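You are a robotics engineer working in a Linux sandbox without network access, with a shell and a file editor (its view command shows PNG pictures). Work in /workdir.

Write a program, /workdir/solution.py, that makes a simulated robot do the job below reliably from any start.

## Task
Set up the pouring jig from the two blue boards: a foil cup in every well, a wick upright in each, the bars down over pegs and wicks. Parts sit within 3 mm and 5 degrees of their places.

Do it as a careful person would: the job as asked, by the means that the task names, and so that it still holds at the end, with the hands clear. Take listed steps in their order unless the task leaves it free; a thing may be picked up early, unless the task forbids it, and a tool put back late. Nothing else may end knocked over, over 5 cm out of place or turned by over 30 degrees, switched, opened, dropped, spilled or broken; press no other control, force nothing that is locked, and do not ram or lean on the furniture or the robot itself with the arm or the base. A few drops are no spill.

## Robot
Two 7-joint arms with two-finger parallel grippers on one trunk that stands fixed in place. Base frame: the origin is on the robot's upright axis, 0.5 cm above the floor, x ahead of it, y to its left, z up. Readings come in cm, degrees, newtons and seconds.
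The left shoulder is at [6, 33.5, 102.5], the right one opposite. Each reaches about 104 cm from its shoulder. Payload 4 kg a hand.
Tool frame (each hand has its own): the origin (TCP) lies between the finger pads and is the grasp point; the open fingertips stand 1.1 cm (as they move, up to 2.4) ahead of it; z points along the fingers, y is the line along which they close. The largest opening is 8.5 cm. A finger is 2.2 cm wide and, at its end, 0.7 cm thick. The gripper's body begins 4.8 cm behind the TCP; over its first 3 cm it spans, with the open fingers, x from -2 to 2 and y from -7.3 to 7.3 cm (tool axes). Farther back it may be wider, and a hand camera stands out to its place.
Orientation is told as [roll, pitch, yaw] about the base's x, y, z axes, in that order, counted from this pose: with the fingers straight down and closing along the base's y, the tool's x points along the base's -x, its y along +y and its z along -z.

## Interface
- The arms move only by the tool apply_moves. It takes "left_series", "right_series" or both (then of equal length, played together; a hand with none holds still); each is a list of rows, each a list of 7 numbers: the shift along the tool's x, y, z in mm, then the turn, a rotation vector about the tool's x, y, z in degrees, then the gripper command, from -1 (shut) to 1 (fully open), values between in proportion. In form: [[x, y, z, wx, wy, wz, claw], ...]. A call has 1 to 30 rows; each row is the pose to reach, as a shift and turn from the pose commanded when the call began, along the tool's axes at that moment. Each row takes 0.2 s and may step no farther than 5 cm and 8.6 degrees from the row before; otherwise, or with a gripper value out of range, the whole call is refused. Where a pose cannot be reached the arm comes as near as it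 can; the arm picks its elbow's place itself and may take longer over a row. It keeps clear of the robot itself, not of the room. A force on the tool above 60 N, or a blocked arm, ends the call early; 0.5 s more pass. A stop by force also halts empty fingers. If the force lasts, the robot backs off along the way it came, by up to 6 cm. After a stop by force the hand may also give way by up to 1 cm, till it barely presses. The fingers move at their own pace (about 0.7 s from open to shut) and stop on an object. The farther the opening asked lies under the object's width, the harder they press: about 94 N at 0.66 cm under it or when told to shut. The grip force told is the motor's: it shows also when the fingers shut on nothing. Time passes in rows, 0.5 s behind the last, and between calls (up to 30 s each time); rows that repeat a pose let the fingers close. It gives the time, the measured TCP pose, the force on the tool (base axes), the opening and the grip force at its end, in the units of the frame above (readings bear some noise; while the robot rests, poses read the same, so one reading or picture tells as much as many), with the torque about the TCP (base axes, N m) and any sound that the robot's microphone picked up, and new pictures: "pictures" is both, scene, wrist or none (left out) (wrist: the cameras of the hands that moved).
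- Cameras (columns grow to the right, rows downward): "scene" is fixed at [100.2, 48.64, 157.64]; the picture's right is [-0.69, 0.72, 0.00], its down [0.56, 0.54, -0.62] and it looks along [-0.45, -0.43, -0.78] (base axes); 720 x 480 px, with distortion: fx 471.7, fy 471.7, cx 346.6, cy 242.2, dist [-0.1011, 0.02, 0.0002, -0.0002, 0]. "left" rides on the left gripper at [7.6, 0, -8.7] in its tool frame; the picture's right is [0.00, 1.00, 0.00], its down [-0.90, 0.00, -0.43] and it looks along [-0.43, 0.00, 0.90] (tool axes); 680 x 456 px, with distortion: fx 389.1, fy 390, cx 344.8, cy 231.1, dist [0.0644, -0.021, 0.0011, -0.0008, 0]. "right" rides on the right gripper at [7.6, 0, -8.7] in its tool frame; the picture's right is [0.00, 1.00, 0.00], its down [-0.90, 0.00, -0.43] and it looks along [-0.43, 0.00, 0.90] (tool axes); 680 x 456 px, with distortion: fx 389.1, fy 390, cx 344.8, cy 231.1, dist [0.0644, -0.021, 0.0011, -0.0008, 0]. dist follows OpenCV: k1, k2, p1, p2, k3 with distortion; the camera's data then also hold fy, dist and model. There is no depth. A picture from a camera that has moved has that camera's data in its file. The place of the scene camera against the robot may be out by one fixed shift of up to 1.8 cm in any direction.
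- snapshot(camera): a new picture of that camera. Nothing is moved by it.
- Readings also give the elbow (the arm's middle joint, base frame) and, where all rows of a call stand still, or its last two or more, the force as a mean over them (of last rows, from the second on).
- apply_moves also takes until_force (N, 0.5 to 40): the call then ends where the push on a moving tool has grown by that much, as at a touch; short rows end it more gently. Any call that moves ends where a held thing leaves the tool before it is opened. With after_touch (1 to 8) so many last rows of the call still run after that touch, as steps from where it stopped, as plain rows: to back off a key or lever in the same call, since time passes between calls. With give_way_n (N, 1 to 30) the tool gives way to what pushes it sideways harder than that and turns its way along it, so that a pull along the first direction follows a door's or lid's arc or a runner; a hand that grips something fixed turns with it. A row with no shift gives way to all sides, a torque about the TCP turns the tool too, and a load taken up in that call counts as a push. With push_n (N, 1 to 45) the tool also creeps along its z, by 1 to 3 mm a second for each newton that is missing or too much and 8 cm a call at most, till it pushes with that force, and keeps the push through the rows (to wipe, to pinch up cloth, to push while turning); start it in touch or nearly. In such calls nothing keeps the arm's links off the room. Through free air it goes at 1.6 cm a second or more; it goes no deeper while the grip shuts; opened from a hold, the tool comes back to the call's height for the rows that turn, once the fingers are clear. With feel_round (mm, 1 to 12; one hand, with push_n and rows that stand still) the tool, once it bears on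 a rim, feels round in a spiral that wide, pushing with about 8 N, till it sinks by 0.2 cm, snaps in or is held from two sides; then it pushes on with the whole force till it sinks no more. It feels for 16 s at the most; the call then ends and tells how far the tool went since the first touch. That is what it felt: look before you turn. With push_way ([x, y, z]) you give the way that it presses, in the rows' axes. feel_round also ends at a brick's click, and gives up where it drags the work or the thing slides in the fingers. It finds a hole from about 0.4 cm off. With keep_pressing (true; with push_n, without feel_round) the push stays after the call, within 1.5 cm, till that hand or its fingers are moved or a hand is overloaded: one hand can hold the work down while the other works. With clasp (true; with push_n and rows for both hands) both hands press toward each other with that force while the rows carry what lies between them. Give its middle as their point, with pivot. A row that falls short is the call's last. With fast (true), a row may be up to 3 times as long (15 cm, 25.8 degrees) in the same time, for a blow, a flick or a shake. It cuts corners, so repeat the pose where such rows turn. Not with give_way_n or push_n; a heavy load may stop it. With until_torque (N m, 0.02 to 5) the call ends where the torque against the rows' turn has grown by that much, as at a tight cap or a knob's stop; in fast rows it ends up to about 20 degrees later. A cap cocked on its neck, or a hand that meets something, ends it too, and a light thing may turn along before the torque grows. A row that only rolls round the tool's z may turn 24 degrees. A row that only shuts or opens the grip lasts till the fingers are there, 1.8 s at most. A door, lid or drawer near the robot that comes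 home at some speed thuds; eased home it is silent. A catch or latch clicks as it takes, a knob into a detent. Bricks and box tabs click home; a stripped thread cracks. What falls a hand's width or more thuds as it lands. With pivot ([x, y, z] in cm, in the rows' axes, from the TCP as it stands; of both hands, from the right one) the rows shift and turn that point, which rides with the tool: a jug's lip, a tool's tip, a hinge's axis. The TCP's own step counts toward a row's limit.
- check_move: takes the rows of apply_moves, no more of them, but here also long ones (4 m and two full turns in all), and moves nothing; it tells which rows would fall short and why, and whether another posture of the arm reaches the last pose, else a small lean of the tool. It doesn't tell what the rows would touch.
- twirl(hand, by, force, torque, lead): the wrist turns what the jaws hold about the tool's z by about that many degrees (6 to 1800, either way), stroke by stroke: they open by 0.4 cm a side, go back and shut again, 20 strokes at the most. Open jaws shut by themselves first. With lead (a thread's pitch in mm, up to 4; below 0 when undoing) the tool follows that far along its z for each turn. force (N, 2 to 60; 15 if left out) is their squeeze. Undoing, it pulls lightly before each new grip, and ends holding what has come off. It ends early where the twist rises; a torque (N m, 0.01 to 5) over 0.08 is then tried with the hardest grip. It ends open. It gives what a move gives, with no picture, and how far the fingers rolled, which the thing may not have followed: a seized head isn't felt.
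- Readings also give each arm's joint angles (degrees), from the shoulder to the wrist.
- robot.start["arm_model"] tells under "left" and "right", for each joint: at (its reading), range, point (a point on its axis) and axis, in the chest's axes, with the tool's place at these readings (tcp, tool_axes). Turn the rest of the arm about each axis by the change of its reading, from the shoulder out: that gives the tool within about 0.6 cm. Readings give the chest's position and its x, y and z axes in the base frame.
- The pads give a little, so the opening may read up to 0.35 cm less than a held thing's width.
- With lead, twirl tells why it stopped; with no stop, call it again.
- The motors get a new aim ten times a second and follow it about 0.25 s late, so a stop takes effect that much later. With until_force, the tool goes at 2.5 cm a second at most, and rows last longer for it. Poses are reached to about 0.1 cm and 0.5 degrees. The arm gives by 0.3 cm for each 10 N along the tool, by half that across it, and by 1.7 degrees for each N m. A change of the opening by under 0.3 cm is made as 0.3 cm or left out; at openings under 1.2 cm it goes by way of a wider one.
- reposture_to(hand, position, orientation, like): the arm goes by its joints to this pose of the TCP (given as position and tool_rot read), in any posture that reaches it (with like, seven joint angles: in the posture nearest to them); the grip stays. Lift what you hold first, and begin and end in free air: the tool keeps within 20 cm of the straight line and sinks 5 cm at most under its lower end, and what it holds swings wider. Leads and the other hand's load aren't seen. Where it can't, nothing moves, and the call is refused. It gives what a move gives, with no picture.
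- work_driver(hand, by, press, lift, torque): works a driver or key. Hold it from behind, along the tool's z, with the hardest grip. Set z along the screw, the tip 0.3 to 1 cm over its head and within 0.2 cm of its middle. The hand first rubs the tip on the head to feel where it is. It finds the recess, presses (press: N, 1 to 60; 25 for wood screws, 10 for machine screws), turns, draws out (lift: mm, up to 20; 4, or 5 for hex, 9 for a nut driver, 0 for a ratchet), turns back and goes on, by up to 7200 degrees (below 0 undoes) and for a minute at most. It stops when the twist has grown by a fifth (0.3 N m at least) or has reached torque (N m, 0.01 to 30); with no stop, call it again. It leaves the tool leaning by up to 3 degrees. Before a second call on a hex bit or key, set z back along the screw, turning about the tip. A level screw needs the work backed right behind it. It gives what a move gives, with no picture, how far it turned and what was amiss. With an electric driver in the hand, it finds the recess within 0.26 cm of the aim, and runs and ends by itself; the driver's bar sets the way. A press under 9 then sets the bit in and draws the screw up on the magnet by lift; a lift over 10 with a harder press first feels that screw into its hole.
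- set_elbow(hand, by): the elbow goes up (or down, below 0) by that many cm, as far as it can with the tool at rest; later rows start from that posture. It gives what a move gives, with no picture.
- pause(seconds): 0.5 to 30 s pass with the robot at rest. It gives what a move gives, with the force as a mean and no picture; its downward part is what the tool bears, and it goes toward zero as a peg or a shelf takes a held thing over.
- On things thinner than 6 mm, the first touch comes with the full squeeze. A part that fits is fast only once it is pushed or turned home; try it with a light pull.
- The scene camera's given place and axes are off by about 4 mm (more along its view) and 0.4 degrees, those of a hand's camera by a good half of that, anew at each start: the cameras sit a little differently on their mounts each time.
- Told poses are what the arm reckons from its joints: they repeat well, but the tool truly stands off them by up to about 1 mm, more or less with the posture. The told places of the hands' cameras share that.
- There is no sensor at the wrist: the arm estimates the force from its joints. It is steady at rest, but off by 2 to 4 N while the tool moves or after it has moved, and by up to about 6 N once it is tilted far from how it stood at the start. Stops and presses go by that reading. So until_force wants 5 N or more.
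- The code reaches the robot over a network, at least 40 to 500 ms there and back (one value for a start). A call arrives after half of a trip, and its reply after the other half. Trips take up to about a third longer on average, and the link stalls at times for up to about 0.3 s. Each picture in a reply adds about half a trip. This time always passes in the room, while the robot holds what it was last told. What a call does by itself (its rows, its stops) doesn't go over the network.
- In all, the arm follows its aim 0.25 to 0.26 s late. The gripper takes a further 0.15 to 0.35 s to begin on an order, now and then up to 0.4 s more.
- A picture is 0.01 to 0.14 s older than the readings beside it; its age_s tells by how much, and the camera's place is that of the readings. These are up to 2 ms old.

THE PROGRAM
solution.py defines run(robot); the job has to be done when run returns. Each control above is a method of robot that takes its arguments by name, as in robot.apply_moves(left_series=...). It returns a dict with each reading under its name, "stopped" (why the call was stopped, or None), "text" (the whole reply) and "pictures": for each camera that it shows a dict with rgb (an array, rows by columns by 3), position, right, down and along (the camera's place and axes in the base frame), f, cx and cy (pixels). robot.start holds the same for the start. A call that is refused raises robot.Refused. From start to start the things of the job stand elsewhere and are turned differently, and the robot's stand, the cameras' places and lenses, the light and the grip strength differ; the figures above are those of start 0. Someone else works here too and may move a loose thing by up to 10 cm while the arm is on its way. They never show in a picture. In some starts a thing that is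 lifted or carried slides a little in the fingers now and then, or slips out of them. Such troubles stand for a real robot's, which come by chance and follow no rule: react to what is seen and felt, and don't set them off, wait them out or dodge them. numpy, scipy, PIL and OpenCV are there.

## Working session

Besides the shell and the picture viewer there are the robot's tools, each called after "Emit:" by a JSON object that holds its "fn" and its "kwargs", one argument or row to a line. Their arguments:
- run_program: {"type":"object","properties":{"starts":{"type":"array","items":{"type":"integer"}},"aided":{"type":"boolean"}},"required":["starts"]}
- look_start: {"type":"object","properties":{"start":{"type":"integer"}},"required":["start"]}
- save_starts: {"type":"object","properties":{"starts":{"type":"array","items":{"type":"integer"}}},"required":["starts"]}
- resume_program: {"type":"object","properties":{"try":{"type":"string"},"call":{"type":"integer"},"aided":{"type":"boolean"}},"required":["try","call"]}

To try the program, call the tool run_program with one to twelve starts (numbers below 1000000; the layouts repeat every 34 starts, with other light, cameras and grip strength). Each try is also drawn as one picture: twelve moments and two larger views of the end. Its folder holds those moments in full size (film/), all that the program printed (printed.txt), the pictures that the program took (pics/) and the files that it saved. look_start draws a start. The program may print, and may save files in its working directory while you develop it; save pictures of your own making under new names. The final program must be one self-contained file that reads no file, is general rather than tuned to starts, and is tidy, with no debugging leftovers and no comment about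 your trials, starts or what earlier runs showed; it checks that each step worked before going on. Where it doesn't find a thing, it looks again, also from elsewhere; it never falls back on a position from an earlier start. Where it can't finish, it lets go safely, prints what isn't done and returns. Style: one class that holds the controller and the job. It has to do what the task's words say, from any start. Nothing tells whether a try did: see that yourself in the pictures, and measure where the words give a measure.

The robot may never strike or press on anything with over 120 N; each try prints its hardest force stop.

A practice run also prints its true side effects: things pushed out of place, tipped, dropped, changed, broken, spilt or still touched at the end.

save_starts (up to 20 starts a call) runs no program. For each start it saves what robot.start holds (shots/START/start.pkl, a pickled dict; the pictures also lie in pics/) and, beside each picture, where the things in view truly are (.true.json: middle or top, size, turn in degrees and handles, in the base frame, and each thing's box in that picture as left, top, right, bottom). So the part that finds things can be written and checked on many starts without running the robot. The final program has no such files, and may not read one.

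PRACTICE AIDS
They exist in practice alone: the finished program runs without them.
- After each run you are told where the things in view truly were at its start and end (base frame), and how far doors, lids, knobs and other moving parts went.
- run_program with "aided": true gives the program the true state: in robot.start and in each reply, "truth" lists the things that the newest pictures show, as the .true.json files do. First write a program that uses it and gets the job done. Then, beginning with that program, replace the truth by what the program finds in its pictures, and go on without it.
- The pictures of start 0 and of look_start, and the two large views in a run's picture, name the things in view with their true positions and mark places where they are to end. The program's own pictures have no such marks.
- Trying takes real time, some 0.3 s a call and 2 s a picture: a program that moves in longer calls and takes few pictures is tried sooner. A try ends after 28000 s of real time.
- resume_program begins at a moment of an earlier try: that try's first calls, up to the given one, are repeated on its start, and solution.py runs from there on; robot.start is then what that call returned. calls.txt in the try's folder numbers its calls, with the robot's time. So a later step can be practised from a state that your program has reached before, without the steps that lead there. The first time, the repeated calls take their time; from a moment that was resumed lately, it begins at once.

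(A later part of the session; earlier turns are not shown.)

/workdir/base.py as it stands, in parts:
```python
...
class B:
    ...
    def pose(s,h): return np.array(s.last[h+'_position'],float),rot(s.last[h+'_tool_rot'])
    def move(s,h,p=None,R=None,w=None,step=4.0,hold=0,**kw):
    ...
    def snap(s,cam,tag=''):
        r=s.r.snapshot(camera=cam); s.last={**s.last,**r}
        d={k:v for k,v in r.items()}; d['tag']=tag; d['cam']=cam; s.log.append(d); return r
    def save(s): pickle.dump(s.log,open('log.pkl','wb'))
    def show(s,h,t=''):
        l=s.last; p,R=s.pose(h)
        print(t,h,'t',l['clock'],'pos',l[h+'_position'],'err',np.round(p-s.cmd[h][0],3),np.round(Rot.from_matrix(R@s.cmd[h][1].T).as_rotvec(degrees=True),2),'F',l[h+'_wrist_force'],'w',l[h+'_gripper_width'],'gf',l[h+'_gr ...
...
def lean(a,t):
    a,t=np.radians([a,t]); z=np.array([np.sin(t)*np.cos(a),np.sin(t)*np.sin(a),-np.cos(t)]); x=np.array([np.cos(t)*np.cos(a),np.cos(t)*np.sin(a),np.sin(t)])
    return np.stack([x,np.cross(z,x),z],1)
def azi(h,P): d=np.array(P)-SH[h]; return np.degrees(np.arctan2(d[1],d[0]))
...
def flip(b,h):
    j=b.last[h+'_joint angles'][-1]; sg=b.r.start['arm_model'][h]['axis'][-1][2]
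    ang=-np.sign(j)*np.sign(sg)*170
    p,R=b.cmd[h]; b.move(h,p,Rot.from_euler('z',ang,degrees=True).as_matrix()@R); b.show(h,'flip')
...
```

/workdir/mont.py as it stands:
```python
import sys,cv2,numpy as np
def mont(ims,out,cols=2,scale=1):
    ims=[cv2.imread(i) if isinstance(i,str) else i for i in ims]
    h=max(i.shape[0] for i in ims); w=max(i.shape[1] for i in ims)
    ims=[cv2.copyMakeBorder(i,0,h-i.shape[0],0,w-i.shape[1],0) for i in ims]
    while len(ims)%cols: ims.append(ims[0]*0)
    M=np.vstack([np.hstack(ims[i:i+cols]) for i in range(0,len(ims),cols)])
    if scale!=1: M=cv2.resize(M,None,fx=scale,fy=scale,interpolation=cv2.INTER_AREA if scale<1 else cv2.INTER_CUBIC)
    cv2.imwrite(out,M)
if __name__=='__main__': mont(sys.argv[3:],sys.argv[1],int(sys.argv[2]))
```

View /workdir/v/a.png

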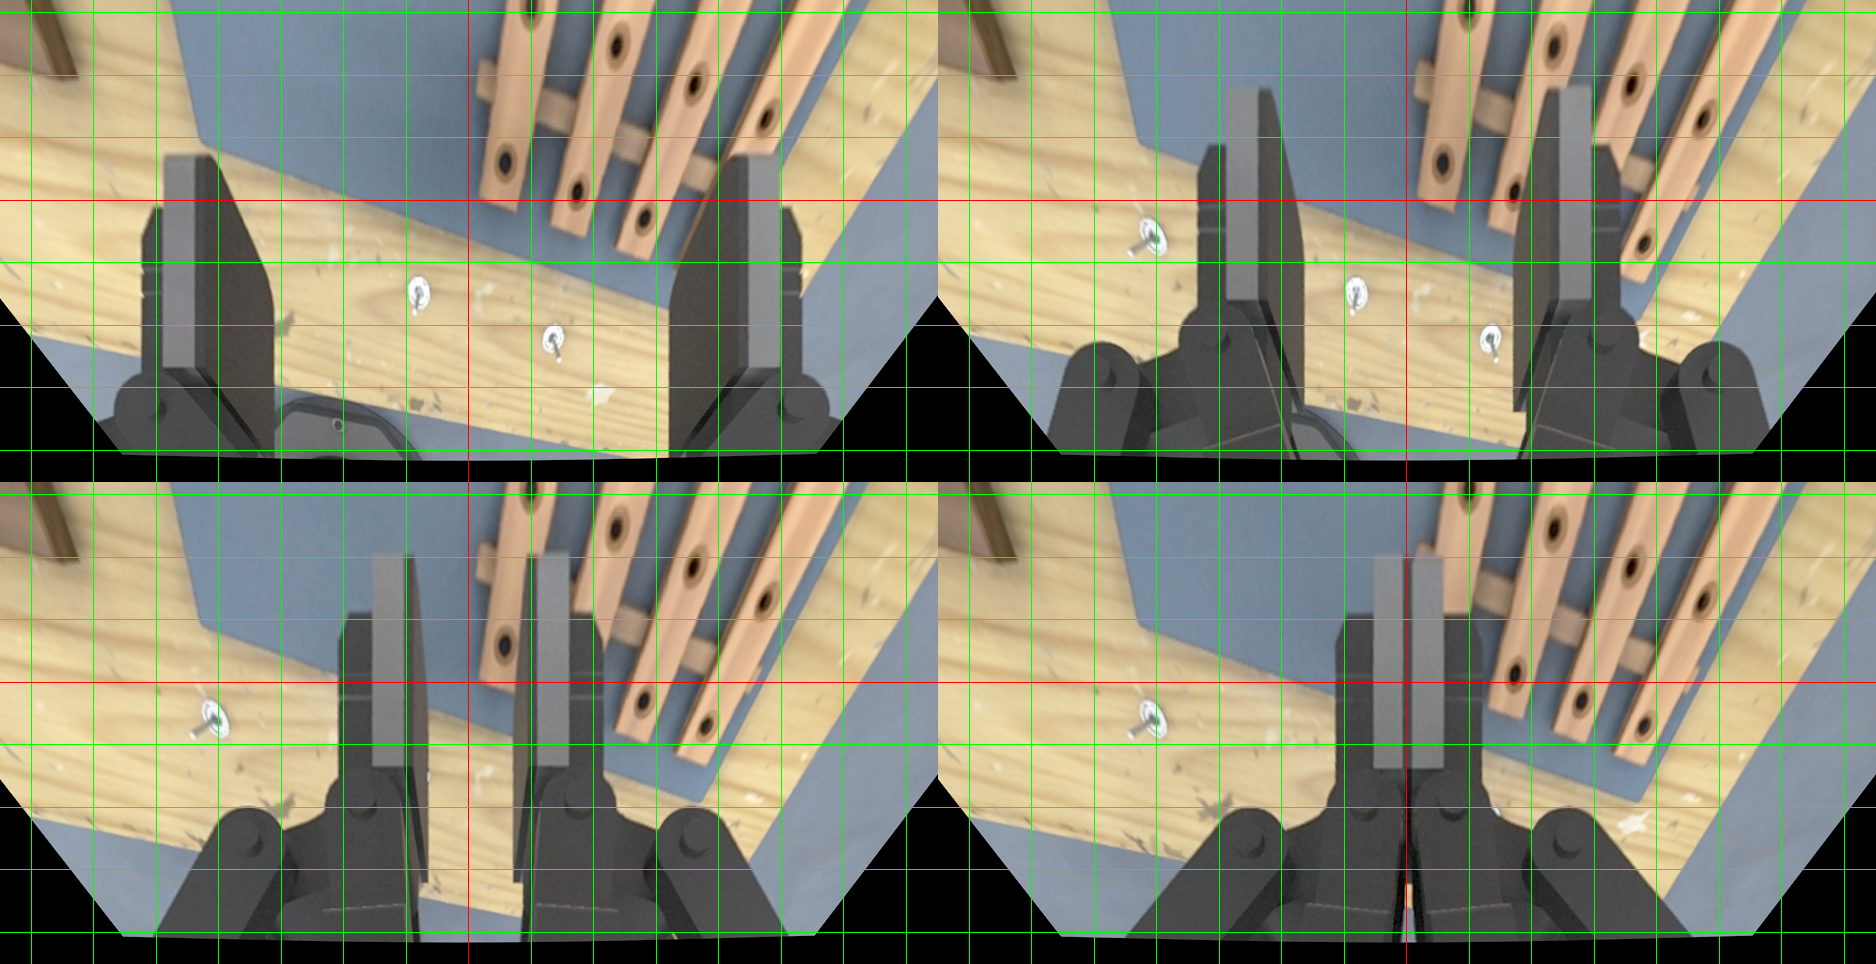

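```bash
cd /workdir; cat >> base.py <<'E'
def tipz(w): return np.interp(w,[0,1.8,3.0,4.5,6,8.5],[2.42,2.42,2.35,2.17,1.88,1.1])
def mv(b,h,p=None,R=None,**kw):
    b.cmd[h]=b.pose(h); return b.move(h,p,R,**kw)
E
cat base.py > solution.py; cat >> solution.py <<'E'
def run(robot):
    b=B(robot); h='left'
    b.move('left',[45,40,105]); flip(b,'left')
    T=[t for t in robot.start['truth'] if 'cup' in t['name'] and t['tilt']==0]
    for t,w in zip(T,(3.9,3.8,3.75,3.7,3.6,3.45,3.2)):
        c=np.array(t['centre']); R=lean(azi(h,c),20)
        tip=c+[0,0,0.25]+R[:,2]*0.2
        p=tip-R[:,2]*tipz(3.9)
        print('---- cup',c,w)
        mv(b,h,p+[0,0,5],R,w=4.8); b.show(h,'above')
        mv(b,h,p+[0,0,2],R); b.show(h,'above')
        mv(b,h,p+[0,0,2],R); b.show(h,'corr')
        mv(b,h,p,R); b.show(h,'down')
        mv(b,h,p,R); b.show(h,'corr')
        b.move(h,w=w,hold=2); b.show(h,'grip')
        b.move(h,p+[0,0,3]); b.show(h,'lift'); b.snap(h,'held')
        b.move(h,p+[0,0,0.2]); b.show(h,'down')
        r=b.move(h,p-[0,0,0.6],step=0.1,until_force=5); b.show(h,'touch'); print(r['text'][-300:] if w==3.7 else '')
        b.move(h,w=4.8,hold=2); b.show(h,'open')
        mv(b,h,p+[0,0,5],R); b.snap(h,'after')
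    b.save()
E
```

```text
(no output)
```

Emit:
{"fn": "run_program", "kwargs": {
  "starts": [0],
  "aided": true
}}

```text
start 0: the program ran to its end; ended at 104 s after 93 calls; force stops 0; side effects: tl cup4 broken; picture: runs/006_start0/film.png
truly, at the start (base frame, cm): pouring jig middle [70.5, 4.2, 78.2], turned -91.0 degrees; pleated foil cup middle [62.7, 37.6, 77.1], turned -91.0 degrees; pleated foil cup middle [59.2, 32.0, 76.9], turned -25.0 degrees; pleated foil cup middle [62.4, 24.0, 77.1], turned -45.0 degrees; pleated foil cup middle [69.3, 37.5, 77.1], turned -22.0 degrees; pleated foil cup middle [69.1, 30.7, 77.1], turned 1.0 degrees; pleated foil cup middle [71.1, 20.7, 77.1], turned -86.0 degrees; pleated foil cup middle [78.1, 36.8, 77.1], turned -74.0 degrees; pleated foil cup middle [78.3, 24.4, 77.1], turned -55.0 degrees; long straight wick middle [59.6, -12.1, 77.2], turned 73.0 degrees; long straight wick middle [78.1, -11.0, 77.2], turned 36.0 degrees; long straight wick middle [68.6, -18.7, 78.0], turned -17.0 degrees; long straight wick middle [77.2, -16.3, 78.0], turned -43.0 degrees; long straight wick middle [76.8, -22.3, 78.0], turned -129.0 degrees; long straight wick middle [58.6, -30.5, 77.2], turned 9.0 degrees; long straight wick middle [59.2, -22.5, 77.2], turned 153.0 degrees
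truly, at the end (base frame, cm): pouring jig middle [70.5, 4.2, 78.2], turned -91.0 degrees; pleated foil cup middle [62.8, 37.7, 77.1], turned -91.0 degrees; pleated foil cup middle [58.4, 32.2, 76.7], turned -16.0 degrees; pleated foil cup middle [62.8, 24.4, 77.1], turned -47.0 degrees; pleated foil cup middle [69.4, 38.0, 77.1], turned -15.0 degrees; pleated foil cup middle [69.3, 31.1, 77.1], turned 2.0 degrees; pleated foil cup middle [71.5, 19.6, 76.7], turned -87.0 degrees; pleated foil cup middle [78.2, 36.7, 77.1], turned -72.0 degrees; pleated foil cup middle [78.5, 24.4, 77.1], turned -52.0 degrees; long straight wick middle [59.6, -12.1, 77.2], turned 73.0 degrees; long straight wick middle [78.1, -11.0, 77.2], turned 36.0 degrees; long straight wick middle [68.6, -18.7, 78.0], turned -17.0 degrees; long straight wick middle [77.2, -16.3, 78.0], turned -43.0 degrees; long straight wick middle [76.8, -22.3, 78.0], turned -129.0 degrees; long straight wick middle [58.6, -30.5, 77.2], turned 9.0 degrees; long straight wick middle [59.2, -22.5, 77.2], turned 153.0 degrees
2.4 J [-7.5, 54.3, -9.3, 66.5, 11.7, 40.0, -7.2]
down left t 84.1 pos [77.39, 36.71, 79.47] err [-0.012 -0.058  0.001] [0.08 0.2  0.21] F [0.7, 1.2, 0.5] w 3.64 gf 12.8 J [-7.2, 56.5, -8.7, 67.6, 11.9, 36.9, -7.6]
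STOP stopped in row 8 (left hand): the force on the tool changed by as much as was asked; the commanded pose now lies on the row's line, as far along as the tool got
touch left t 86.2 pos [77.48, 36.76, 79.26] err [0. 0. 0.] [0. 0. 0.] F [1.2, 1.1, 1.3] w 3.64 gf 13.2 J [-7.2, 56.6, -8.7, 67.8, 11.9, 36.2, -7.6]

open left t 87.8 pos [77.43, 36.75, 79.24] err [-0.05 -0.01 -0.02] [0. 0. 0.] F [1.4, 1.3, 1.3] w 4.8 gf 0.1 J [-7.2, 56.5, -8.6, 68.0, 11.9, 36.1, -7.6]
---- cup [78.3 24.4 77.1] 3.2
above left t 90.2 pos [77.55, 24.55, 84.24] err [-0.057  0.063 -0.029] [ 0.37 -0.05  0.11] F [1.8, 0.9, -0.4] w 4.8 gf 0.1 J [2.0, 53.6, -10.3, 64.2, 12.5, 43.1, -7.3]
above left t 91.2 pos [77.61, 24.53, 81.28] err [0.003 0.043 0.011] [-0.16  0.22  0.11] F [0.9, 1.8, 0.0] w 4.8 gf 0.1 J [1.8, 55.9, -10.3, 65.1, 12.4, 40.0, -7.2]
corr left t 91.9 pos [77.6, 24.44, 81.26] err [-0.007 -0.047 -0.009] [ 0.17 -0.12 -0.36] F [1.7, 1.9, 0.5] w 4.8 gf 0.1 J [2.0, 55.8, -10.1, 65.6, 12.7, 39.4, -7.1]
down left t 92.7 pos [77.6, 24.44, 79.26] err [-0.007 -0.047 -0.009] [-0.36  0.14  0.24] F [0.8, 0.5, 1.7] w 4.8 gf 0.1 J [1.9, 57.5, -9.9, 65.9, 12.5, 37.6, -7.6]
corr left t 93.5 pos [77.62, 24.53, 79.31] err [0.013 0.043 0.041] [-0.03 -0.2  -0.23] F [1.0, 0.3, 1.1] w 4.8 gf 0.1 J [2.0, 57.3, -9.8, 66.3, 12.8, 37.1, -7.3]
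grip left t 95.5 pos [77.64, 24.53, 79.36] err [0.033 0.043 0.091] [ 0.05 -0.31 -0.29] F [1.0, 0.3, 3.2] w 3.4 gf 24.5 J [2.0, 57.2, -9.7, 66.4, 12.8, 37.0, -7.3]
lift left t 96.2 pos [77.5, 24.55, 82.14] err [-0.107  0.063 -0.129] [ 0.08 -0.11 -0.29] F [1.0, 0.3, -1.3] w 3.4 gf 24.8 J [1.8, 55.0, -10.2, 65.5, 12.4, 40.3, -6.8]
down left t 97.9 pos [77.69, 24.55, 79.54] err [0.083 0.063 0.071] [-0.03 -0.2  -0.23] F [0.8, 1.4, -0.2] w 3.4 gf 24.0 J [2.0, 57.1, -9.7, 66.1, 12.6, 37.4, -7.1]
STOP stopped in row 8 (left hand): the force on the tool changed by as much as was asked; the commanded pose now lies on the row's line, as far along as the tool got
touch left t 100.2 pos [77.77, 24.53, 79.34] err [0. 0. 0.] [0. 0. 0.] F [0.7, 1.6, 0.6] w 3.4 gf 24.6 J [2.0, 57.4, -9.6, 65.9, 12.5, 37.3, -7.0]

open left t 102.5 pos [77.65, 24.53, 79.19] err [-0.12  0.   -0.15] [0. 0. 0.] F [1.2, 1.7, -0.5] w 4.84 gf 0.1 J [2.1, 57.4, -9.6, 66.3, 12.5, 37.0, -7.1]
```

```bash
cd /workdir; grep -v STOP runs/006_start0/printed.txt | sed 's/ J .*//; s/ left t [0-9.]*//' | cut -c1-150;  P=runs/006_start0/pics; F=($(ls $P/*.png | grep -v 000_)); python3 mont.py v/a.png 3 ${F[0]} ${F[2]} ${F[4]} ${F[6]} ${F[8]} ${F[10]} ${F[12]} ${F[7]} ${F[13]}
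```

```text
flip pos [45.03, 40.01, 105.03] err [0.03 0.01 0.03] [-0.18  0.13  0.  ] F [-0.3, 1.0, 0.7] w 8.52 gf 0.0
---- cup [62.7 37.6 77.1] 3.9
above pos [62.0, 37.64, 84.3] err [-0.003  0.09   0.031] [ 0.19 -0.09 -0.17] F [0.6, 1.0, 1.2] w 4.84 gf 0.0
above pos [62.03, 37.56, 81.3] err [0.027 0.01  0.031] [ 0.19 -0.09 -0.17] F [1.1, 0.9, 0.3] w 4.84 gf 0.1
corr pos [61.98, 37.54, 81.17] err [-0.023 -0.01  -0.099] [-0.21  0.29  0.2 ] F [1.0, 0.7, 1.0] w 4.84 gf 0.1
down pos [61.99, 37.48, 79.36] err [-0.013 -0.07   0.091] [ 0.1  -0.09  0.2 ] F [0.3, 1.1, 1.3] w 4.84 gf 0.1
corr pos [62.08, 37.55, 79.22] err [ 0.077  0.    -0.049] [ 0.1  -0.09  0.2 ] F [0.4, 1.2, 0.9] w 4.84 gf 0.0
grip pos [62.08, 37.55, 79.21] err [ 0.077  0.    -0.059] [ 0.1  -0.09 -0.3 ] F [0.4, 1.4, 0.7] w 3.92 gf 0.1
lift pos [62.06, 37.63, 82.25] err [ 0.057  0.08  -0.019] [ 0.2  -0.19 -0.27] F [2.6, 1.4, -0.1] w 3.92 gf 0.0
down pos [62.07, 37.53, 79.4] err [ 0.067 -0.02  -0.069] [ 0.19 -0.09 -0.27] F [0.6, 1.0, 0.5] w 3.92 gf 0.0
touch pos [62.09, 37.6, 78.8] err [0.087 0.05  0.131] [ 0.11 -0.19 -0.3 ] F [0.0, 1.4, 3.3] w 3.92 gf 0.3

open pos [62.1, 37.6, 78.68] err [0.097 0.05  0.011] [ 0.11 -0.19 -0.3 ] F [1.2, 0.8, 2.4] w 4.84 gf 0.0
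---- cup [62.4 24.  77.1] 3.8
above pos [61.77, 24.16, 84.23] err [ 0.059  0.044 -0.039] [-0.14 -0.28  0.23] F [1.2, 2.0, -1.0] w 4.84 gf 0.1
above pos [61.68, 24.03, 81.35] err [-0.031 -0.086  0.081] [ 0.   -0.   -0.44] F [0.7, 1.0, 0.0] w 4.84 gf 0.2
corr pos [61.75, 24.15, 81.24] err [ 0.039  0.034 -0.029] [0.02 0.1  0.06] F [1.1, 1.5, -1.1] w 4.84 gf 0.1
down pos [61.72, 24.14, 79.24] err [ 0.009  0.024 -0.029] [0.02 0.1  0.16] F [1.4, 1.2, 0.0] w 4.84 gf 0.1
corr pos [61.72, 24.15, 79.28] err [0.009 0.034 0.011] [0.02 0.1  0.06] F [1.5, 1.3, 0.0] w 4.84 gf 0.1
grip pos [61.72, 24.15, 79.29] err [0.009 0.034 0.021] [0.02 0.1  0.16] F [1.5, 1.2, 0.1] w 3.84 gf 0.6
lift pos [61.62, 24.07, 82.37] err [-0.091 -0.046  0.101] [ 0.09 -0.02  0.1 ] F [0.8, 1.2, -0.1] w 3.84 gf 1.0
down pos [61.75, 24.05, 79.52] err [ 0.039 -0.066  0.051] [0.02 0.1  0.16] F [0.8, 1.2, 0.3] w 3.84 gf 0.7
touch pos [61.7, 24.11, 78.8] err [-0.011 -0.006  0.131] [-0.   -0.    0.16] F [0.5, 1.2, 1.7] w 3.84 gf 0.2

open pos [61.72, 24.12, 78.69] err [0.009 0.004 0.021] [-0.   -0.    0.16] F [0.7, 0.8, 0.0] w 4.84 gf 0.1
---- cup [69.3 37.5 77.1] 3.75
above pos [68.75, 37.26, 84.24] err [ 0.147 -0.196 -0.029] [-0.18 -0.11 -0.48] F [1.0, 1.7, 0.2] w 4.84 gf 0.0
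above pos [68.56, 37.62, 81.34] err [-0.043  0.164  0.071] [-0.18 -0.11  0.02] F [0.8, 1.2, 0.2] w 4.84 gf 0.0
corr pos [68.7, 37.4, 81.2] err [ 0.097 -0.056 -0.069] [0.18 0.21 0.05] F [0.0, 2.3, -0.2] w 4.84 gf 0.1
down pos [68.54, 37.49, 79.27] err [-0.063  0.034  0.001] [-0.19 -0.01  0.12] F [1.3, 1.1, -0.3] w 4.84 gf 0.0
corr pos [68.61, 37.38, 79.28] err [ 0.007 -0.076  0.011] [-0.19 -0.01  0.12] F [1.3, 1.3, -0.3] w 4.84 gf 0.0
grip pos [68.62, 37.37, 79.29] err [ 0.017 -0.086  0.021] [0.17 0.31 0.15] F [1.3, 1.3, 0.0] w 3.8 gf 3.2
lift pos [68.55, 37.53, 82.26] err [-0.053  0.074 -0.009] [0.28 0.02 0.09] F [0.8, 0.8, 0.2] w 3.8 gf 3.2
down pos [68.66, 37.41, 79.56] err [ 0.057 -0.046  0.091] [ 0.19 -0.09  0.05] F [0.5, 0.9, 0.6] w 3.8 gf 3.5
touch pos [68.62, 37.47, 78.84] err [0.017 0.014 0.171] [ 0.19 -0.09  0.05] F [0.3, 1.3, 2.5] w 3.76 gf 1.0

open pos [68.64, 37.47, 78.68] err [0.037 0.014 0.011] [ 0.19 -0.09  0.05] F [0.9, 0.6, -0.5] w 4.84 gf 0.1
---- cup [69.1 30.7 77.1] 3.7
above pos [68.37, 30.82, 84.16] err [-0.032  0.089 -0.109] [ 0.3   0.39 -0.16] F [0.9, 2.2, -0.1] w 4.84 gf 0.0
above pos [68.49, 30.64, 81.37] err [ 0.088 -0.091  0.101] [-0.2  -0.19 -0.13] F [0.9, 1.4, -0.1] w 4.84 gf 0.1
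corr pos [68.42, 30.73, 81.21] err [ 0.018 -0.001 -0.059] [-0.2  -0.19 -0.13] F [1.5, 1.5, -0.5] w 4.84 gf 0.1
down pos [68.36, 30.77, 79.29] err [-0.042  0.039  0.021] [0.1  0.1  0.37] F [0.0, 0.6, -0.5] w 4.84 gf 0.0
corr pos [68.42, 30.68, 79.21] err [ 0.018 -0.051 -0.059] [ 0.1   0.2  -0.13] F [0.4, 0.5, -0.9] w 4.84 gf 0.0
grip pos [68.4, 30.68, 79.25] err [0. 0. 0.] [0. 0. 0.] F [0.3, 0.6, -0.9] w 3.68 gf 0.3
lift pos [68.43, 30.76, 82.35] err [0.028 0.029 0.081] [ 0.09 -0.1   0.03] F [1.0, 1.7, -0.2] w 3.68 gf 0.0
down pos [68.45, 30.68, 79.54] err [ 0.048 -0.051  0.071] [-0.  -0.1  0. ] F [0.8, 0.5, -0.2] w 3.68 gf 0.3
touch pos [68.43, 30.76, 78.81] err [0.028 0.029 0.141] [-0.  -0.1  0. ] F [1.3, 1.6, 2.4] w 3.68 gf 0.1
: 8.52
right_grip_force: 0.1
right_joint angles: [-3.0, 18.5, -40.4, 81.4, 12.0, 84.4, 142.9]
right_elbow: [18.89, -34.4, 142.5]
left joints allow a turn about the tool's z of: [230.0, -230.0]
chest position: [0.01, 0.01, 102.46]
chest axes: [[1.0, 0.0, 0.0001], [0.0, 1.0, 0.0], [-0.0001, 0.0, 1.0]]
open pos [68.37, 30.74, 78.68] err [-0.032  0.009  0.011] [0. 0. 0.] F [1.5, 1.2, 0.0] w 4.76 gf 0.0
---- cup [71.1 20.7 77.1] 3.6
above pos [70.53, 20.83, 84.29] err [ 0.115 -0.005  0.021] [-0.11 -0.08  0.09] F [1.0, 1.4, -0.5] w 4.76 gf 0.0
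above pos [70.42, 20.88, 81.27] err [0.005 0.045 0.001] [-0.04 -0.2   0.12] F [1.7, 1.8, -0.8] w 4.76 gf 0.0
corr pos [70.4, 20.79, 81.25] err [-0.015 -0.045 -0.019] [ 0.17 -0.13  0.09] F [1.1, 1.3, -1.2] w 4.76 gf 0.1
down pos [70.37, 20.89, 79.24] err [-0.045  0.055 -0.029] [-0.15  0.23 -0.44] F [1.3, 1.0, 0.9] w 4.76 gf 0.0
corr pos [70.42, 20.84, 79.24] err [ 0.005  0.005 -0.029] [ 0.17 -0.13  0.09] F [1.2, 1.0, -0.1] w 4.76 gf 0.1
grip pos [70.43, 20.84, 79.26] err [ 0.015  0.005 -0.009] [ 0.17 -0.13  0.09] F [1.3, 1.0, 0.4] w 3.68 gf 6.3
lift pos [70.34, 20.76, 82.21] err [-0.075 -0.075 -0.059] [ 0.18 -0.04  0.09] F [1.1, 1.7, -1.6] w 3.68 gf 6.0
down pos [70.36, 20.81, 79.47] err [-0.055 -0.025  0.001] [ 0.18 -0.04  0.09] F [1.2, 1.6, -0.3] w 3.68 gf 5.9
touch pos [70.43, 20.78, 78.9] err [ 0.015 -0.055  0.231] [ 0.13 -0.33  0.09] F [2.2, 0.9, 3.0] w 3.68 gf 5.7

open pos [70.41, 20.8, 78.68] err [-0.005 -0.035  0.011] [ 0.15 -0.23  0.09] F [2.0, 1.5, 0.0] w 4.84 gf 0.0
---- cup [78.1 36.8 77.1] 3.45
above pos [77.53, 36.75, 84.32] err [ 0.128 -0.018  0.051] [-0.1   0.2  -0.35] F [0.3, 1.3, -0.4] w 4.84 gf 0.1
above pos [77.41, 36.86, 81.33] err [0.008 0.092 0.061] [ 0.38 -0.18  0.22] F [0.2, 1.1, -0.6] w 4.84 gf 0.0
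corr pos [77.33, 36.65, 81.18] err [-0.072 -0.118 -0.089] [0.08 0.2  0.21] F [1.2, 1.5, -0.4] w 4.84 gf 0.4
down pos [77.41, 36.82, 79.28] err [0.008 0.052 0.011] [-0.27 -0.21 -0.22] F [1.4, 0.6, -0.5] w 4.84 gf 0.1
corr pos [77.34, 36.76, 79.25] err [-0.062 -0.008 -0.019] [0.08 0.2  0.31] F [1.6, 0.8, 0.1] w 4.84 gf 0.2
grip pos [77.39, 36.77, 79.29] err [-0.012  0.002  0.021] [0.09 0.1  0.31] F [1.5, 0.6, 0.2] w 3.64 gf 12.4
lift pos [77.43, 36.78, 82.32] err [0.028 0.012 0.051] [0.09 0.1  0.31] F [1.1, 1.3, -0.1] w 3.64 gf 12.4
down pos [77.39, 36.71, 79.47] err [-0.012 -0.058  0.001] [0.08 0.2  0.21] F [0.7, 1.2, 0.5] w 3.64 gf 12.8
touch pos [77.48, 36.76, 79.26] err [0. 0. 0.] [0. 0. 0.] F [1.2, 1.1, 1.3] w 3.64 gf 13.2

open pos [77.43, 36.75, 79.24] err [-0.05 -0.01 -0.02] [0. 0. 0.] F [1.4, 1.3, 1.3] w 4.8 gf 0.1
---- cup [78.3 24.4 77.1] 3.2
above pos [77.55, 24.55, 84.24] err [-0.057  0.063 -0.029] [ 0.37 -0.05  0.11] F [1.8, 0.9, -0.4] w 4.8 gf 0.1
above pos [77.61, 24.53, 81.28] err [0.003 0.043 0.011] [-0.16  0.22  0.11] F [0.9, 1.8, 0.0] w 4.8 gf 0.1
corr pos [77.6, 24.44, 81.26] err [-0.007 -0.047 -0.009] [ 0.17 -0.12 -0.36] F [1.7, 1.9, 0.5] w 4.8 gf 0.1
down pos [77.6, 24.44, 79.26] err [-0.007 -0.047 -0.009] [-0.36  0.14  0.24] F [0.8, 0.5, 1.7] w 4.8 gf 0.1
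corr pos [77.62, 24.53, 79.31] err [0.013 0.043 0.041] [-0.03 -0.2  -0.23] F [1.0, 0.3, 1.1] w 4.8 gf 0.1
grip pos [77.64, 24.53, 79.36] err [0.033 0.043 0.091] [ 0.05 -0.31 -0.29] F [1.0, 0.3, 3.2] w 3.4 gf 24.5
lift pos [77.5, 24.55, 82.14] err [-0.107  0.063 -0.129] [ 0.08 -0.11 -0.29] F [1.0, 0.3, -1.3] w 3.4 gf 24.8
down pos [77.69, 24.55, 79.54] err [0.083 0.063 0.071] [-0.03 -0.2  -0.23] F [0.8, 1.4, -0.2] w 3.4 gf 24.0
touch pos [77.77, 24.53, 79.34] err [0. 0. 0.] [0. 0. 0.] F [0.7, 1.6, 0.6] w 3.4 gf 24.6

open pos [77.65, 24.53, 79.19] err [-0.12  0.   -0.15] [0. 0. 0.] F [1.2, 1.7, -0.5] w 4.84 gf 0.1
```

View /workdir/v/a.png

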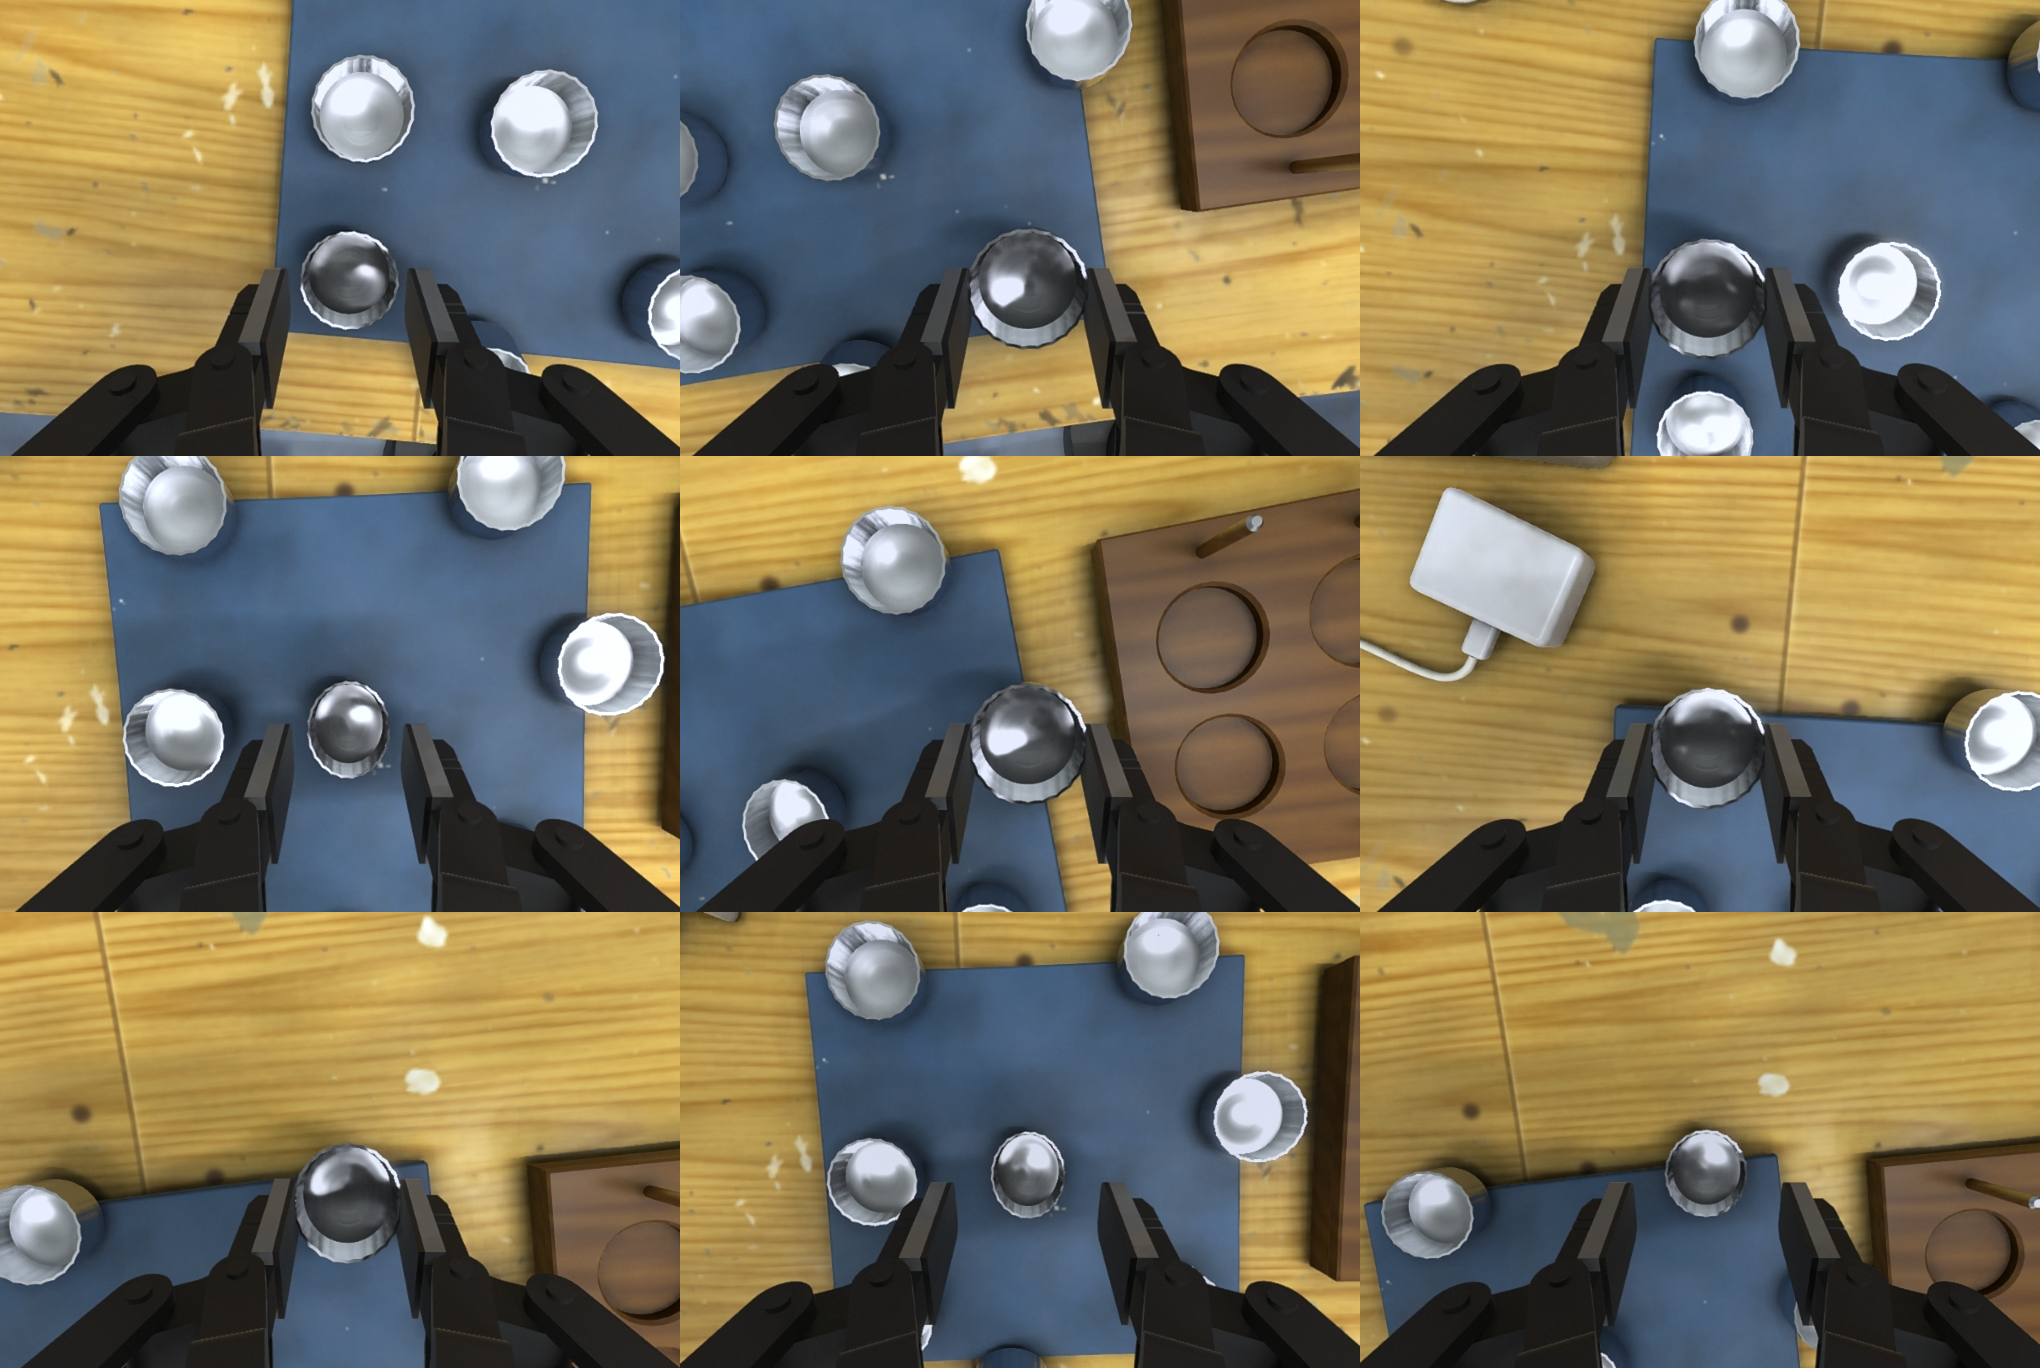

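```bash
cd /workdir; grep -n STOP runs/006_start0/printed.txt | cut -c1-400; sed -n 38,56p runs/006_start0/calls.txt;  grep -n -A14 "cup \[69.1" runs/006_start0/printed.txt | cut -c1-200
```

```text
44:STOP stopped in row 3 (left hand): the held thing left the tool; the commanded pose is now the measured one
78:STOP stopped in row 8 (left hand): the force on the tool changed by as much as was asked; the commanded pose now lies on the row's line, as far along as the tool got
91:STOP stopped in row 8 (left hand): the force on the tool changed by as much as was asked; the commanded pose now lies on the row's line, as far along as the tool got
38 45.7 s apply_moves
39 47.3 s apply_moves
40 48.5 s apply_moves
41 48.5 s snapshot
42 49.5 s apply_moves
43 50.3 s apply_moves
44 51.1 s apply_moves
45 51.9 s apply_moves
46 52.7 s apply_moves
47 54.7 s apply_moves
48 55.5 s apply_moves
49 55.6 s snapshot
50 56.4 s apply_moves
51 58.6 s apply_moves
52 60.2 s apply_moves
53 61.1 s apply_moves
54 61.2 s snapshot
55 62.8 s apply_moves
56 63.6 s apply_moves
38:---- cup [69.1 30.7 77.1] 3.7
39-above left t 49.5 pos [68.37, 30.82, 84.16] err [-0.032  0.089 -0.109] [ 0.3   0.39 -0.16] F [0.9, 2.2, -0.1] w 4.84 gf 0.0 J [-4.2, 42.7, -10.1, 88.3, 13.8, 30.5, -10.1]
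40-above left t 50.3 pos [68.49, 30.64, 81.37] err [ 0.088 -0.091  0.101] [-0.2  -0.19 -0.13] F [0.9, 1.4, -0.1] w 4.84 gf 0.1 J [-3.9, 45.1, -9.4, 89.8, 14.0, 25.8, -10.6]
41-corr left t 51.1 pos [68.42, 30.73, 81.21] err [ 0.018 -0.001 -0.059] [-0.2  -0.19 -0.13] F [1.5, 1.5, -0.5] w 4.84 gf 0.1 J [-4.0, 45.2, -9.3, 90.1, 14.1, 25.5, -10.5]
42-down left t 51.9 pos [68.36, 30.77, 79.29] err [-0.042  0.039  0.021] [0.1  0.1  0.37] F [0.0, 0.6, -0.5] w 4.84 gf 0.0 J [-2.9, 47.0, -8.0, 90.4, 14.4, 23.6, -11.6]
43-corr left t 52.7 pos [68.42, 30.68, 79.21] err [ 0.018 -0.051 -0.059] [ 0.1   0.2  -0.13] F [0.4, 0.5, -0.9] w 4.84 gf 0.0 J [-3.0, 47.1, -8.2, 90.3, 14.5, 23.6, -11.2]
44-STOP stopped in row 3 (left hand): the held thing left the tool; the commanded pose is now the measured one
45-grip left t 54.7 pos [68.4, 30.68, 79.25] err [0. 0. 0.] [0. 0. 0.] F [0.3, 0.6, -0.9] w 3.68 gf 0.3 J [-3.0, 47.1, -8.3, 90.3, 14.5, 23.6, -11.2]
46-lift left t 55.5 pos [68.43, 30.76, 82.35] err [0.028 0.029 0.081] [ 0.09 -0.1   0.03] F [1.0, 1.7, -0.2] w 3.68 gf 0.0 J [-3.7, 44.2, -9.3, 89.3, 13.8, 27.6, -10.3]
47-down left t 56.4 pos [68.45, 30.68, 79.54] err [ 0.048 -0.051  0.071] [-0.  -0.1  0. ] F [0.8, 0.5, -0.2] w 3.68 gf 0.3 J [-3.1, 46.8, -8.3, 90.2, 14.2, 24.0, -10.9]
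48-touch left t 58.6 pos [68.43, 30.76, 78.81] err [0.028 0.029 0.141] [-0.  -0.1  0. ] F [1.3, 1.6, 2.4] w 3.68 gf 0.1 J [-3.0, 47.5, -8.1, 90.4, 14.3, 23.1, -10.9]
49-: 8.52
50-right_grip_force: 0.1
51-right_joint angles: [-3.0, 18.5, -40.4, 81.4, 12.0, 84.4, 142.9]
52-right_elbow: [18.89, -34.4, 142.5]
```

```bash
cd /workdir; cat base.py > solution.py; cat >> solution.py <<'E'
def run(robot):
    b=B(robot); h='left'
    b.move('left',[45,40,105]); flip(b,'left')
    T=[t for t in robot.start['truth'] if 'cup' in t['name'] and t['tilt']==0]
    for t,(w0,w) in zip(T,((4.8,3.7),(4.2,3.7),(4.8,3.6),(4.2,3.6),(4.8,3.75),(4.2,3.75),(4.8,3.5))):
        c=np.array(t['centre']); R=lean(azi(h,c),20)
        tip=c+[0,0,0.25]+R[:,2]*0.2
        p=tip-R[:,2]*tipz(3.9)
        print('---- cup',c,w0,w)
        mv(b,h,p+[0,0,5],R,w=4.8); mv(b,h,p,R)
        for k in range(12):
            b.move(h,w=w0); t0=b.last['clock']; wo=b.last[h+'_gripper_width']
            r=b.move(h,w=w); t1=r['clock']; r2=robot.pause(seconds=0.5)
            print(k,wo,round(t1-t0,1),r[h+'_gripper_width'],r[h+'_grip_force'],r2[h+'_gripper_width'],r2[h+'_grip_force'],r.get('sound'))
        b.move(h,w=4.8)
        mv(b,h,p+[0,0,5],R); b.snap(h,'after')
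    b.save()
E
```

```text
(no output)
```

Emit:
{"fn": "run_program", "kwargs": {
  "starts": [0],
  "aided": true
}}

```text
start 0: the program ran to its end; ended at 326 s after 289 calls; force stops 0; side effects: tl cup0 broken; tl cup2 broken; tl cup3 broken; picture: runs/007_start0/film.png
truly, at the start (base frame, cm): pouring jig middle [70.5, 4.2, 78.2], turned -91.0 degrees; pleated foil cup middle [62.7, 37.6, 77.1], turned -91.0 degrees; pleated foil cup middle [59.2, 32.0, 76.9], turned -25.0 degrees; pleated foil cup middle [62.4, 24.0, 77.1], turned -45.0 degrees; pleated foil cup middle [69.3, 37.5, 77.1], turned -22.0 degrees; pleated foil cup middle [69.1, 30.7, 77.1], turned 1.0 degrees; pleated foil cup middle [71.1, 20.7, 77.1], turned -86.0 degrees; pleated foil cup middle [78.1, 36.8, 77.1], turned -74.0 degrees; pleated foil cup middle [78.3, 24.4, 77.1], turned -55.0 degrees; long straight wick middle [59.6, -12.1, 77.2], turned 73.0 degrees; long straight wick middle [78.1, -11.0, 77.2], turned 36.0 degrees; long straight wick middle [68.6, -18.7, 78.0], turned -17.0 degrees; long straight wick middle [77.2, -16.3, 78.0], turned -43.0 degrees; long straight wick middle [76.8, -22.3, 78.0], turned -129.0 degrees; long straight wick middle [58.6, -30.5, 77.2], turned 9.0 degrees; long straight wick middle [59.2, -22.5, 77.2], turned 153.0 degrees
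truly, at the end (base frame, cm): pouring jig middle [70.5, 4.2, 78.2], turned -91.0 degrees; pleated foil cup middle [62.7, 37.6, 77.1], turned -91.0 degrees; pleated foil cup middle [59.1, 32.0, 76.9], turned -25.0 degrees; pleated foil cup middle [62.3, 23.9, 77.1], turned -46.0 degrees; pleated foil cup middle [69.3, 37.5, 77.1], turned -22.0 degrees; pleated foil cup middle [69.2, 30.7, 77.1], turned 2.0 degrees; pleated foil cup middle [71.1, 20.7, 77.1], turned -86.0 degrees; pleated foil cup middle [78.1, 36.8, 77.1], turned -72.0 degrees; pleated foil cup middle [78.4, 24.3, 77.1], turned -52.0 degrees; long straight wick middle [59.6, -12.1, 77.2], turned 73.0 degrees; long straight wick middle [78.1, -11.0, 77.2], turned 36.0 degrees; long straight wick middle [68.6, -18.7, 78.0], turned -17.0 degrees; long straight wick middle [77.2, -16.3, 78.0], turned -43.0 degrees; long straight wick middle [76.8, -22.3, 78.0], turned -129.0 degrees; long straight wick middle [58.6, -30.5, 77.2], turned 9.0 degrees; long straight wick middle [59.2, -22.5, 77.2], turned 153.0 degrees
.2 3.72 0.0 3.72 0.1 None
7 4.24 1.1 3.72 0.0 3.72 0.1 None
8 4.24 1.2 3.76 0.0 3.72 0.0 None
9 4.24 1.0 3.76 0.1 3.72 0.2 None
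10 4.24 1.1 3.76 0.1 3.76 0.2 None
11 4.24 1.2 3.76 0.0 3.76 0.1 None
---- cup [69.3 37.5 77.1] 4.8 3.6
0 4.84 1.2 3.72 14.3 3.72 14.1 None
STOP stopped in row 1 (left hand): the held thing left the tool; the commanded pose is now the measured one
1 4.88 2.2 3.96 0.6 3.64 0.1 None
2 4.84 1.2 3.64 0.1 3.64 0.1 None
3 4.84 1.2 3.64 0.1 3.64 0.3 None
4 4.84 1.1 3.64 0.1 3.64 0.1 None
5 4.84 1.2 3.64 0.1 3.64 0.4 None
6 4.84 1.2 3.64 0.0 3.64 0.1 None
7 4.84 1.3 3.64 0.0 3.64 0.1 None
8 4.84 1.2 3.64 0.0 3.64 0.0 None
9 4.84 1.2 3.64 0.0 3.68 0.1 None
10 4.88 1.2 3.68 0.2 3.64 0.0 None
11 4.84 1.2 3.56 0.0 3.56 0.0 None
---- cup [69.1 30.7 77.1] 4.2 3.6
0 4.16 1.2 3.76 11.4 3.76 11.2 None
1 4.2 1.2 3.76 10.1 3.76 10.0 None
2 4.2 1.0 3.76 9.7 3.76 9.9 None
3 4.2 1.2 3.76 9.4 3.76 9.2 None
4 4.2 1.3 3.76 9.4 3.76 9.3 None
5 4.2 1.0 3.76 9.0 3.76 9.0 None
6 4.2 1.2 3.76 8.9 3.76 9.5 None
7 4.2 1.0 3.76 9.8 3.76 8.9 None
8 4.2 1.2 3.76 9.1 3.76 8.7 None
9 4.2 1.2 3.76 9.0 3.76 9.7 None
10 4.2 1.2 3.76 9.1 3.76 8.0 None
11 4.2 1.0 3.76 8.6 3.76 8.8 None
---- cup [71.1 20.7 77.1] 4.8 3.75
0 4.8 1.1 3.8 0.0 3.8 0.1 None
1 4.8 1.0 3.8 0.1 3.8 0.2 None
2 4.8 1.2 3.8 0.0 3.8 0.0 None
3 4.8 1.2 3.8 0.0 3.8 0.4 None
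4 4.8 0.9 3.8 0.1 3.8 0.0 None
5 4.8 1.2 3.72 1.0 3.72 1.0 None
6 4.84 1.2 3.76 1.3 3.76 1.1 None
7 4.84 1.1 3.76 0.1 3.76 0.4 None
8 4.84 1.0 3.76 0.0 3.76 0.0 None
9 4.84 1.2 3.76 0.1 3.76 0.2 None
10 4.84 1.2 3.76 0.6 3.76 0.1 None
11 4.88 1.2 3.76 0.0 3.76 0.9 None
---- cup [78.1 36.8 77.1] 4.2 3.75
0 4.28 1.2 3.76 0.4 3.76 0.6 None
1 4.24 1.2 3.76 0.1 3.76 0.1 None
2 4.16 1.2 3.76 0.0 3.76 0.1 None
3 4.28 1.0 3.76 0.4 3.76 0.1 None
4 4.28 1.2 3.76 0.0 3.76 0.1 None
5 4.24 0.9 3.76 0.1 3.76 0.0 None
6 4.24 1.0 3.76 0.6 3.76 0.3 None
7 4.24 1.2 3.76 0.0 3.76 0.0 None
8 4.24 1.1 3.76 0.7 3.76 0.0 None
9 4.24 1.0 3.76 0.1 3.76 0.2 None
10 4.24 1.2 3.76 0.1 3.76 0.1 None
11 4.16 1.1 3.76 0.1 3.76 0.1 None
---- cup [78.3 24.4 77.1] 4.8 3.5
0 4.76 1.2 3.64 11.0 3.64 11.5 None
1 4.8 1.1 3.64 9.8 3.64 9.4 None
2 4.8 1.0 3.64 9.6 3.64 10.0 None
3 4.8 1.2 3.64 9.0 3.64 9.6 None
4 4.8 1.1 3.64 9.3 3.64 9.5 None
5 4.8 1.2 3.64 9.6 3.64 10.2 None
6 4.8 1.2 3.64 9.3 3.64 9.0 None
7 4.8 1.1 3.64 9.3 3.64 9.4 None
8 4.8 1.2 3.64 9.5 3.64 9.3 None
9 4.8 1.2 3.64 9.5 3.64 9.4 None
10 4.8 1.1 3.64 9.7 3.64 9.7 None
11 4.8 1.2 3.64 9.1 3.64 9.5 None
```

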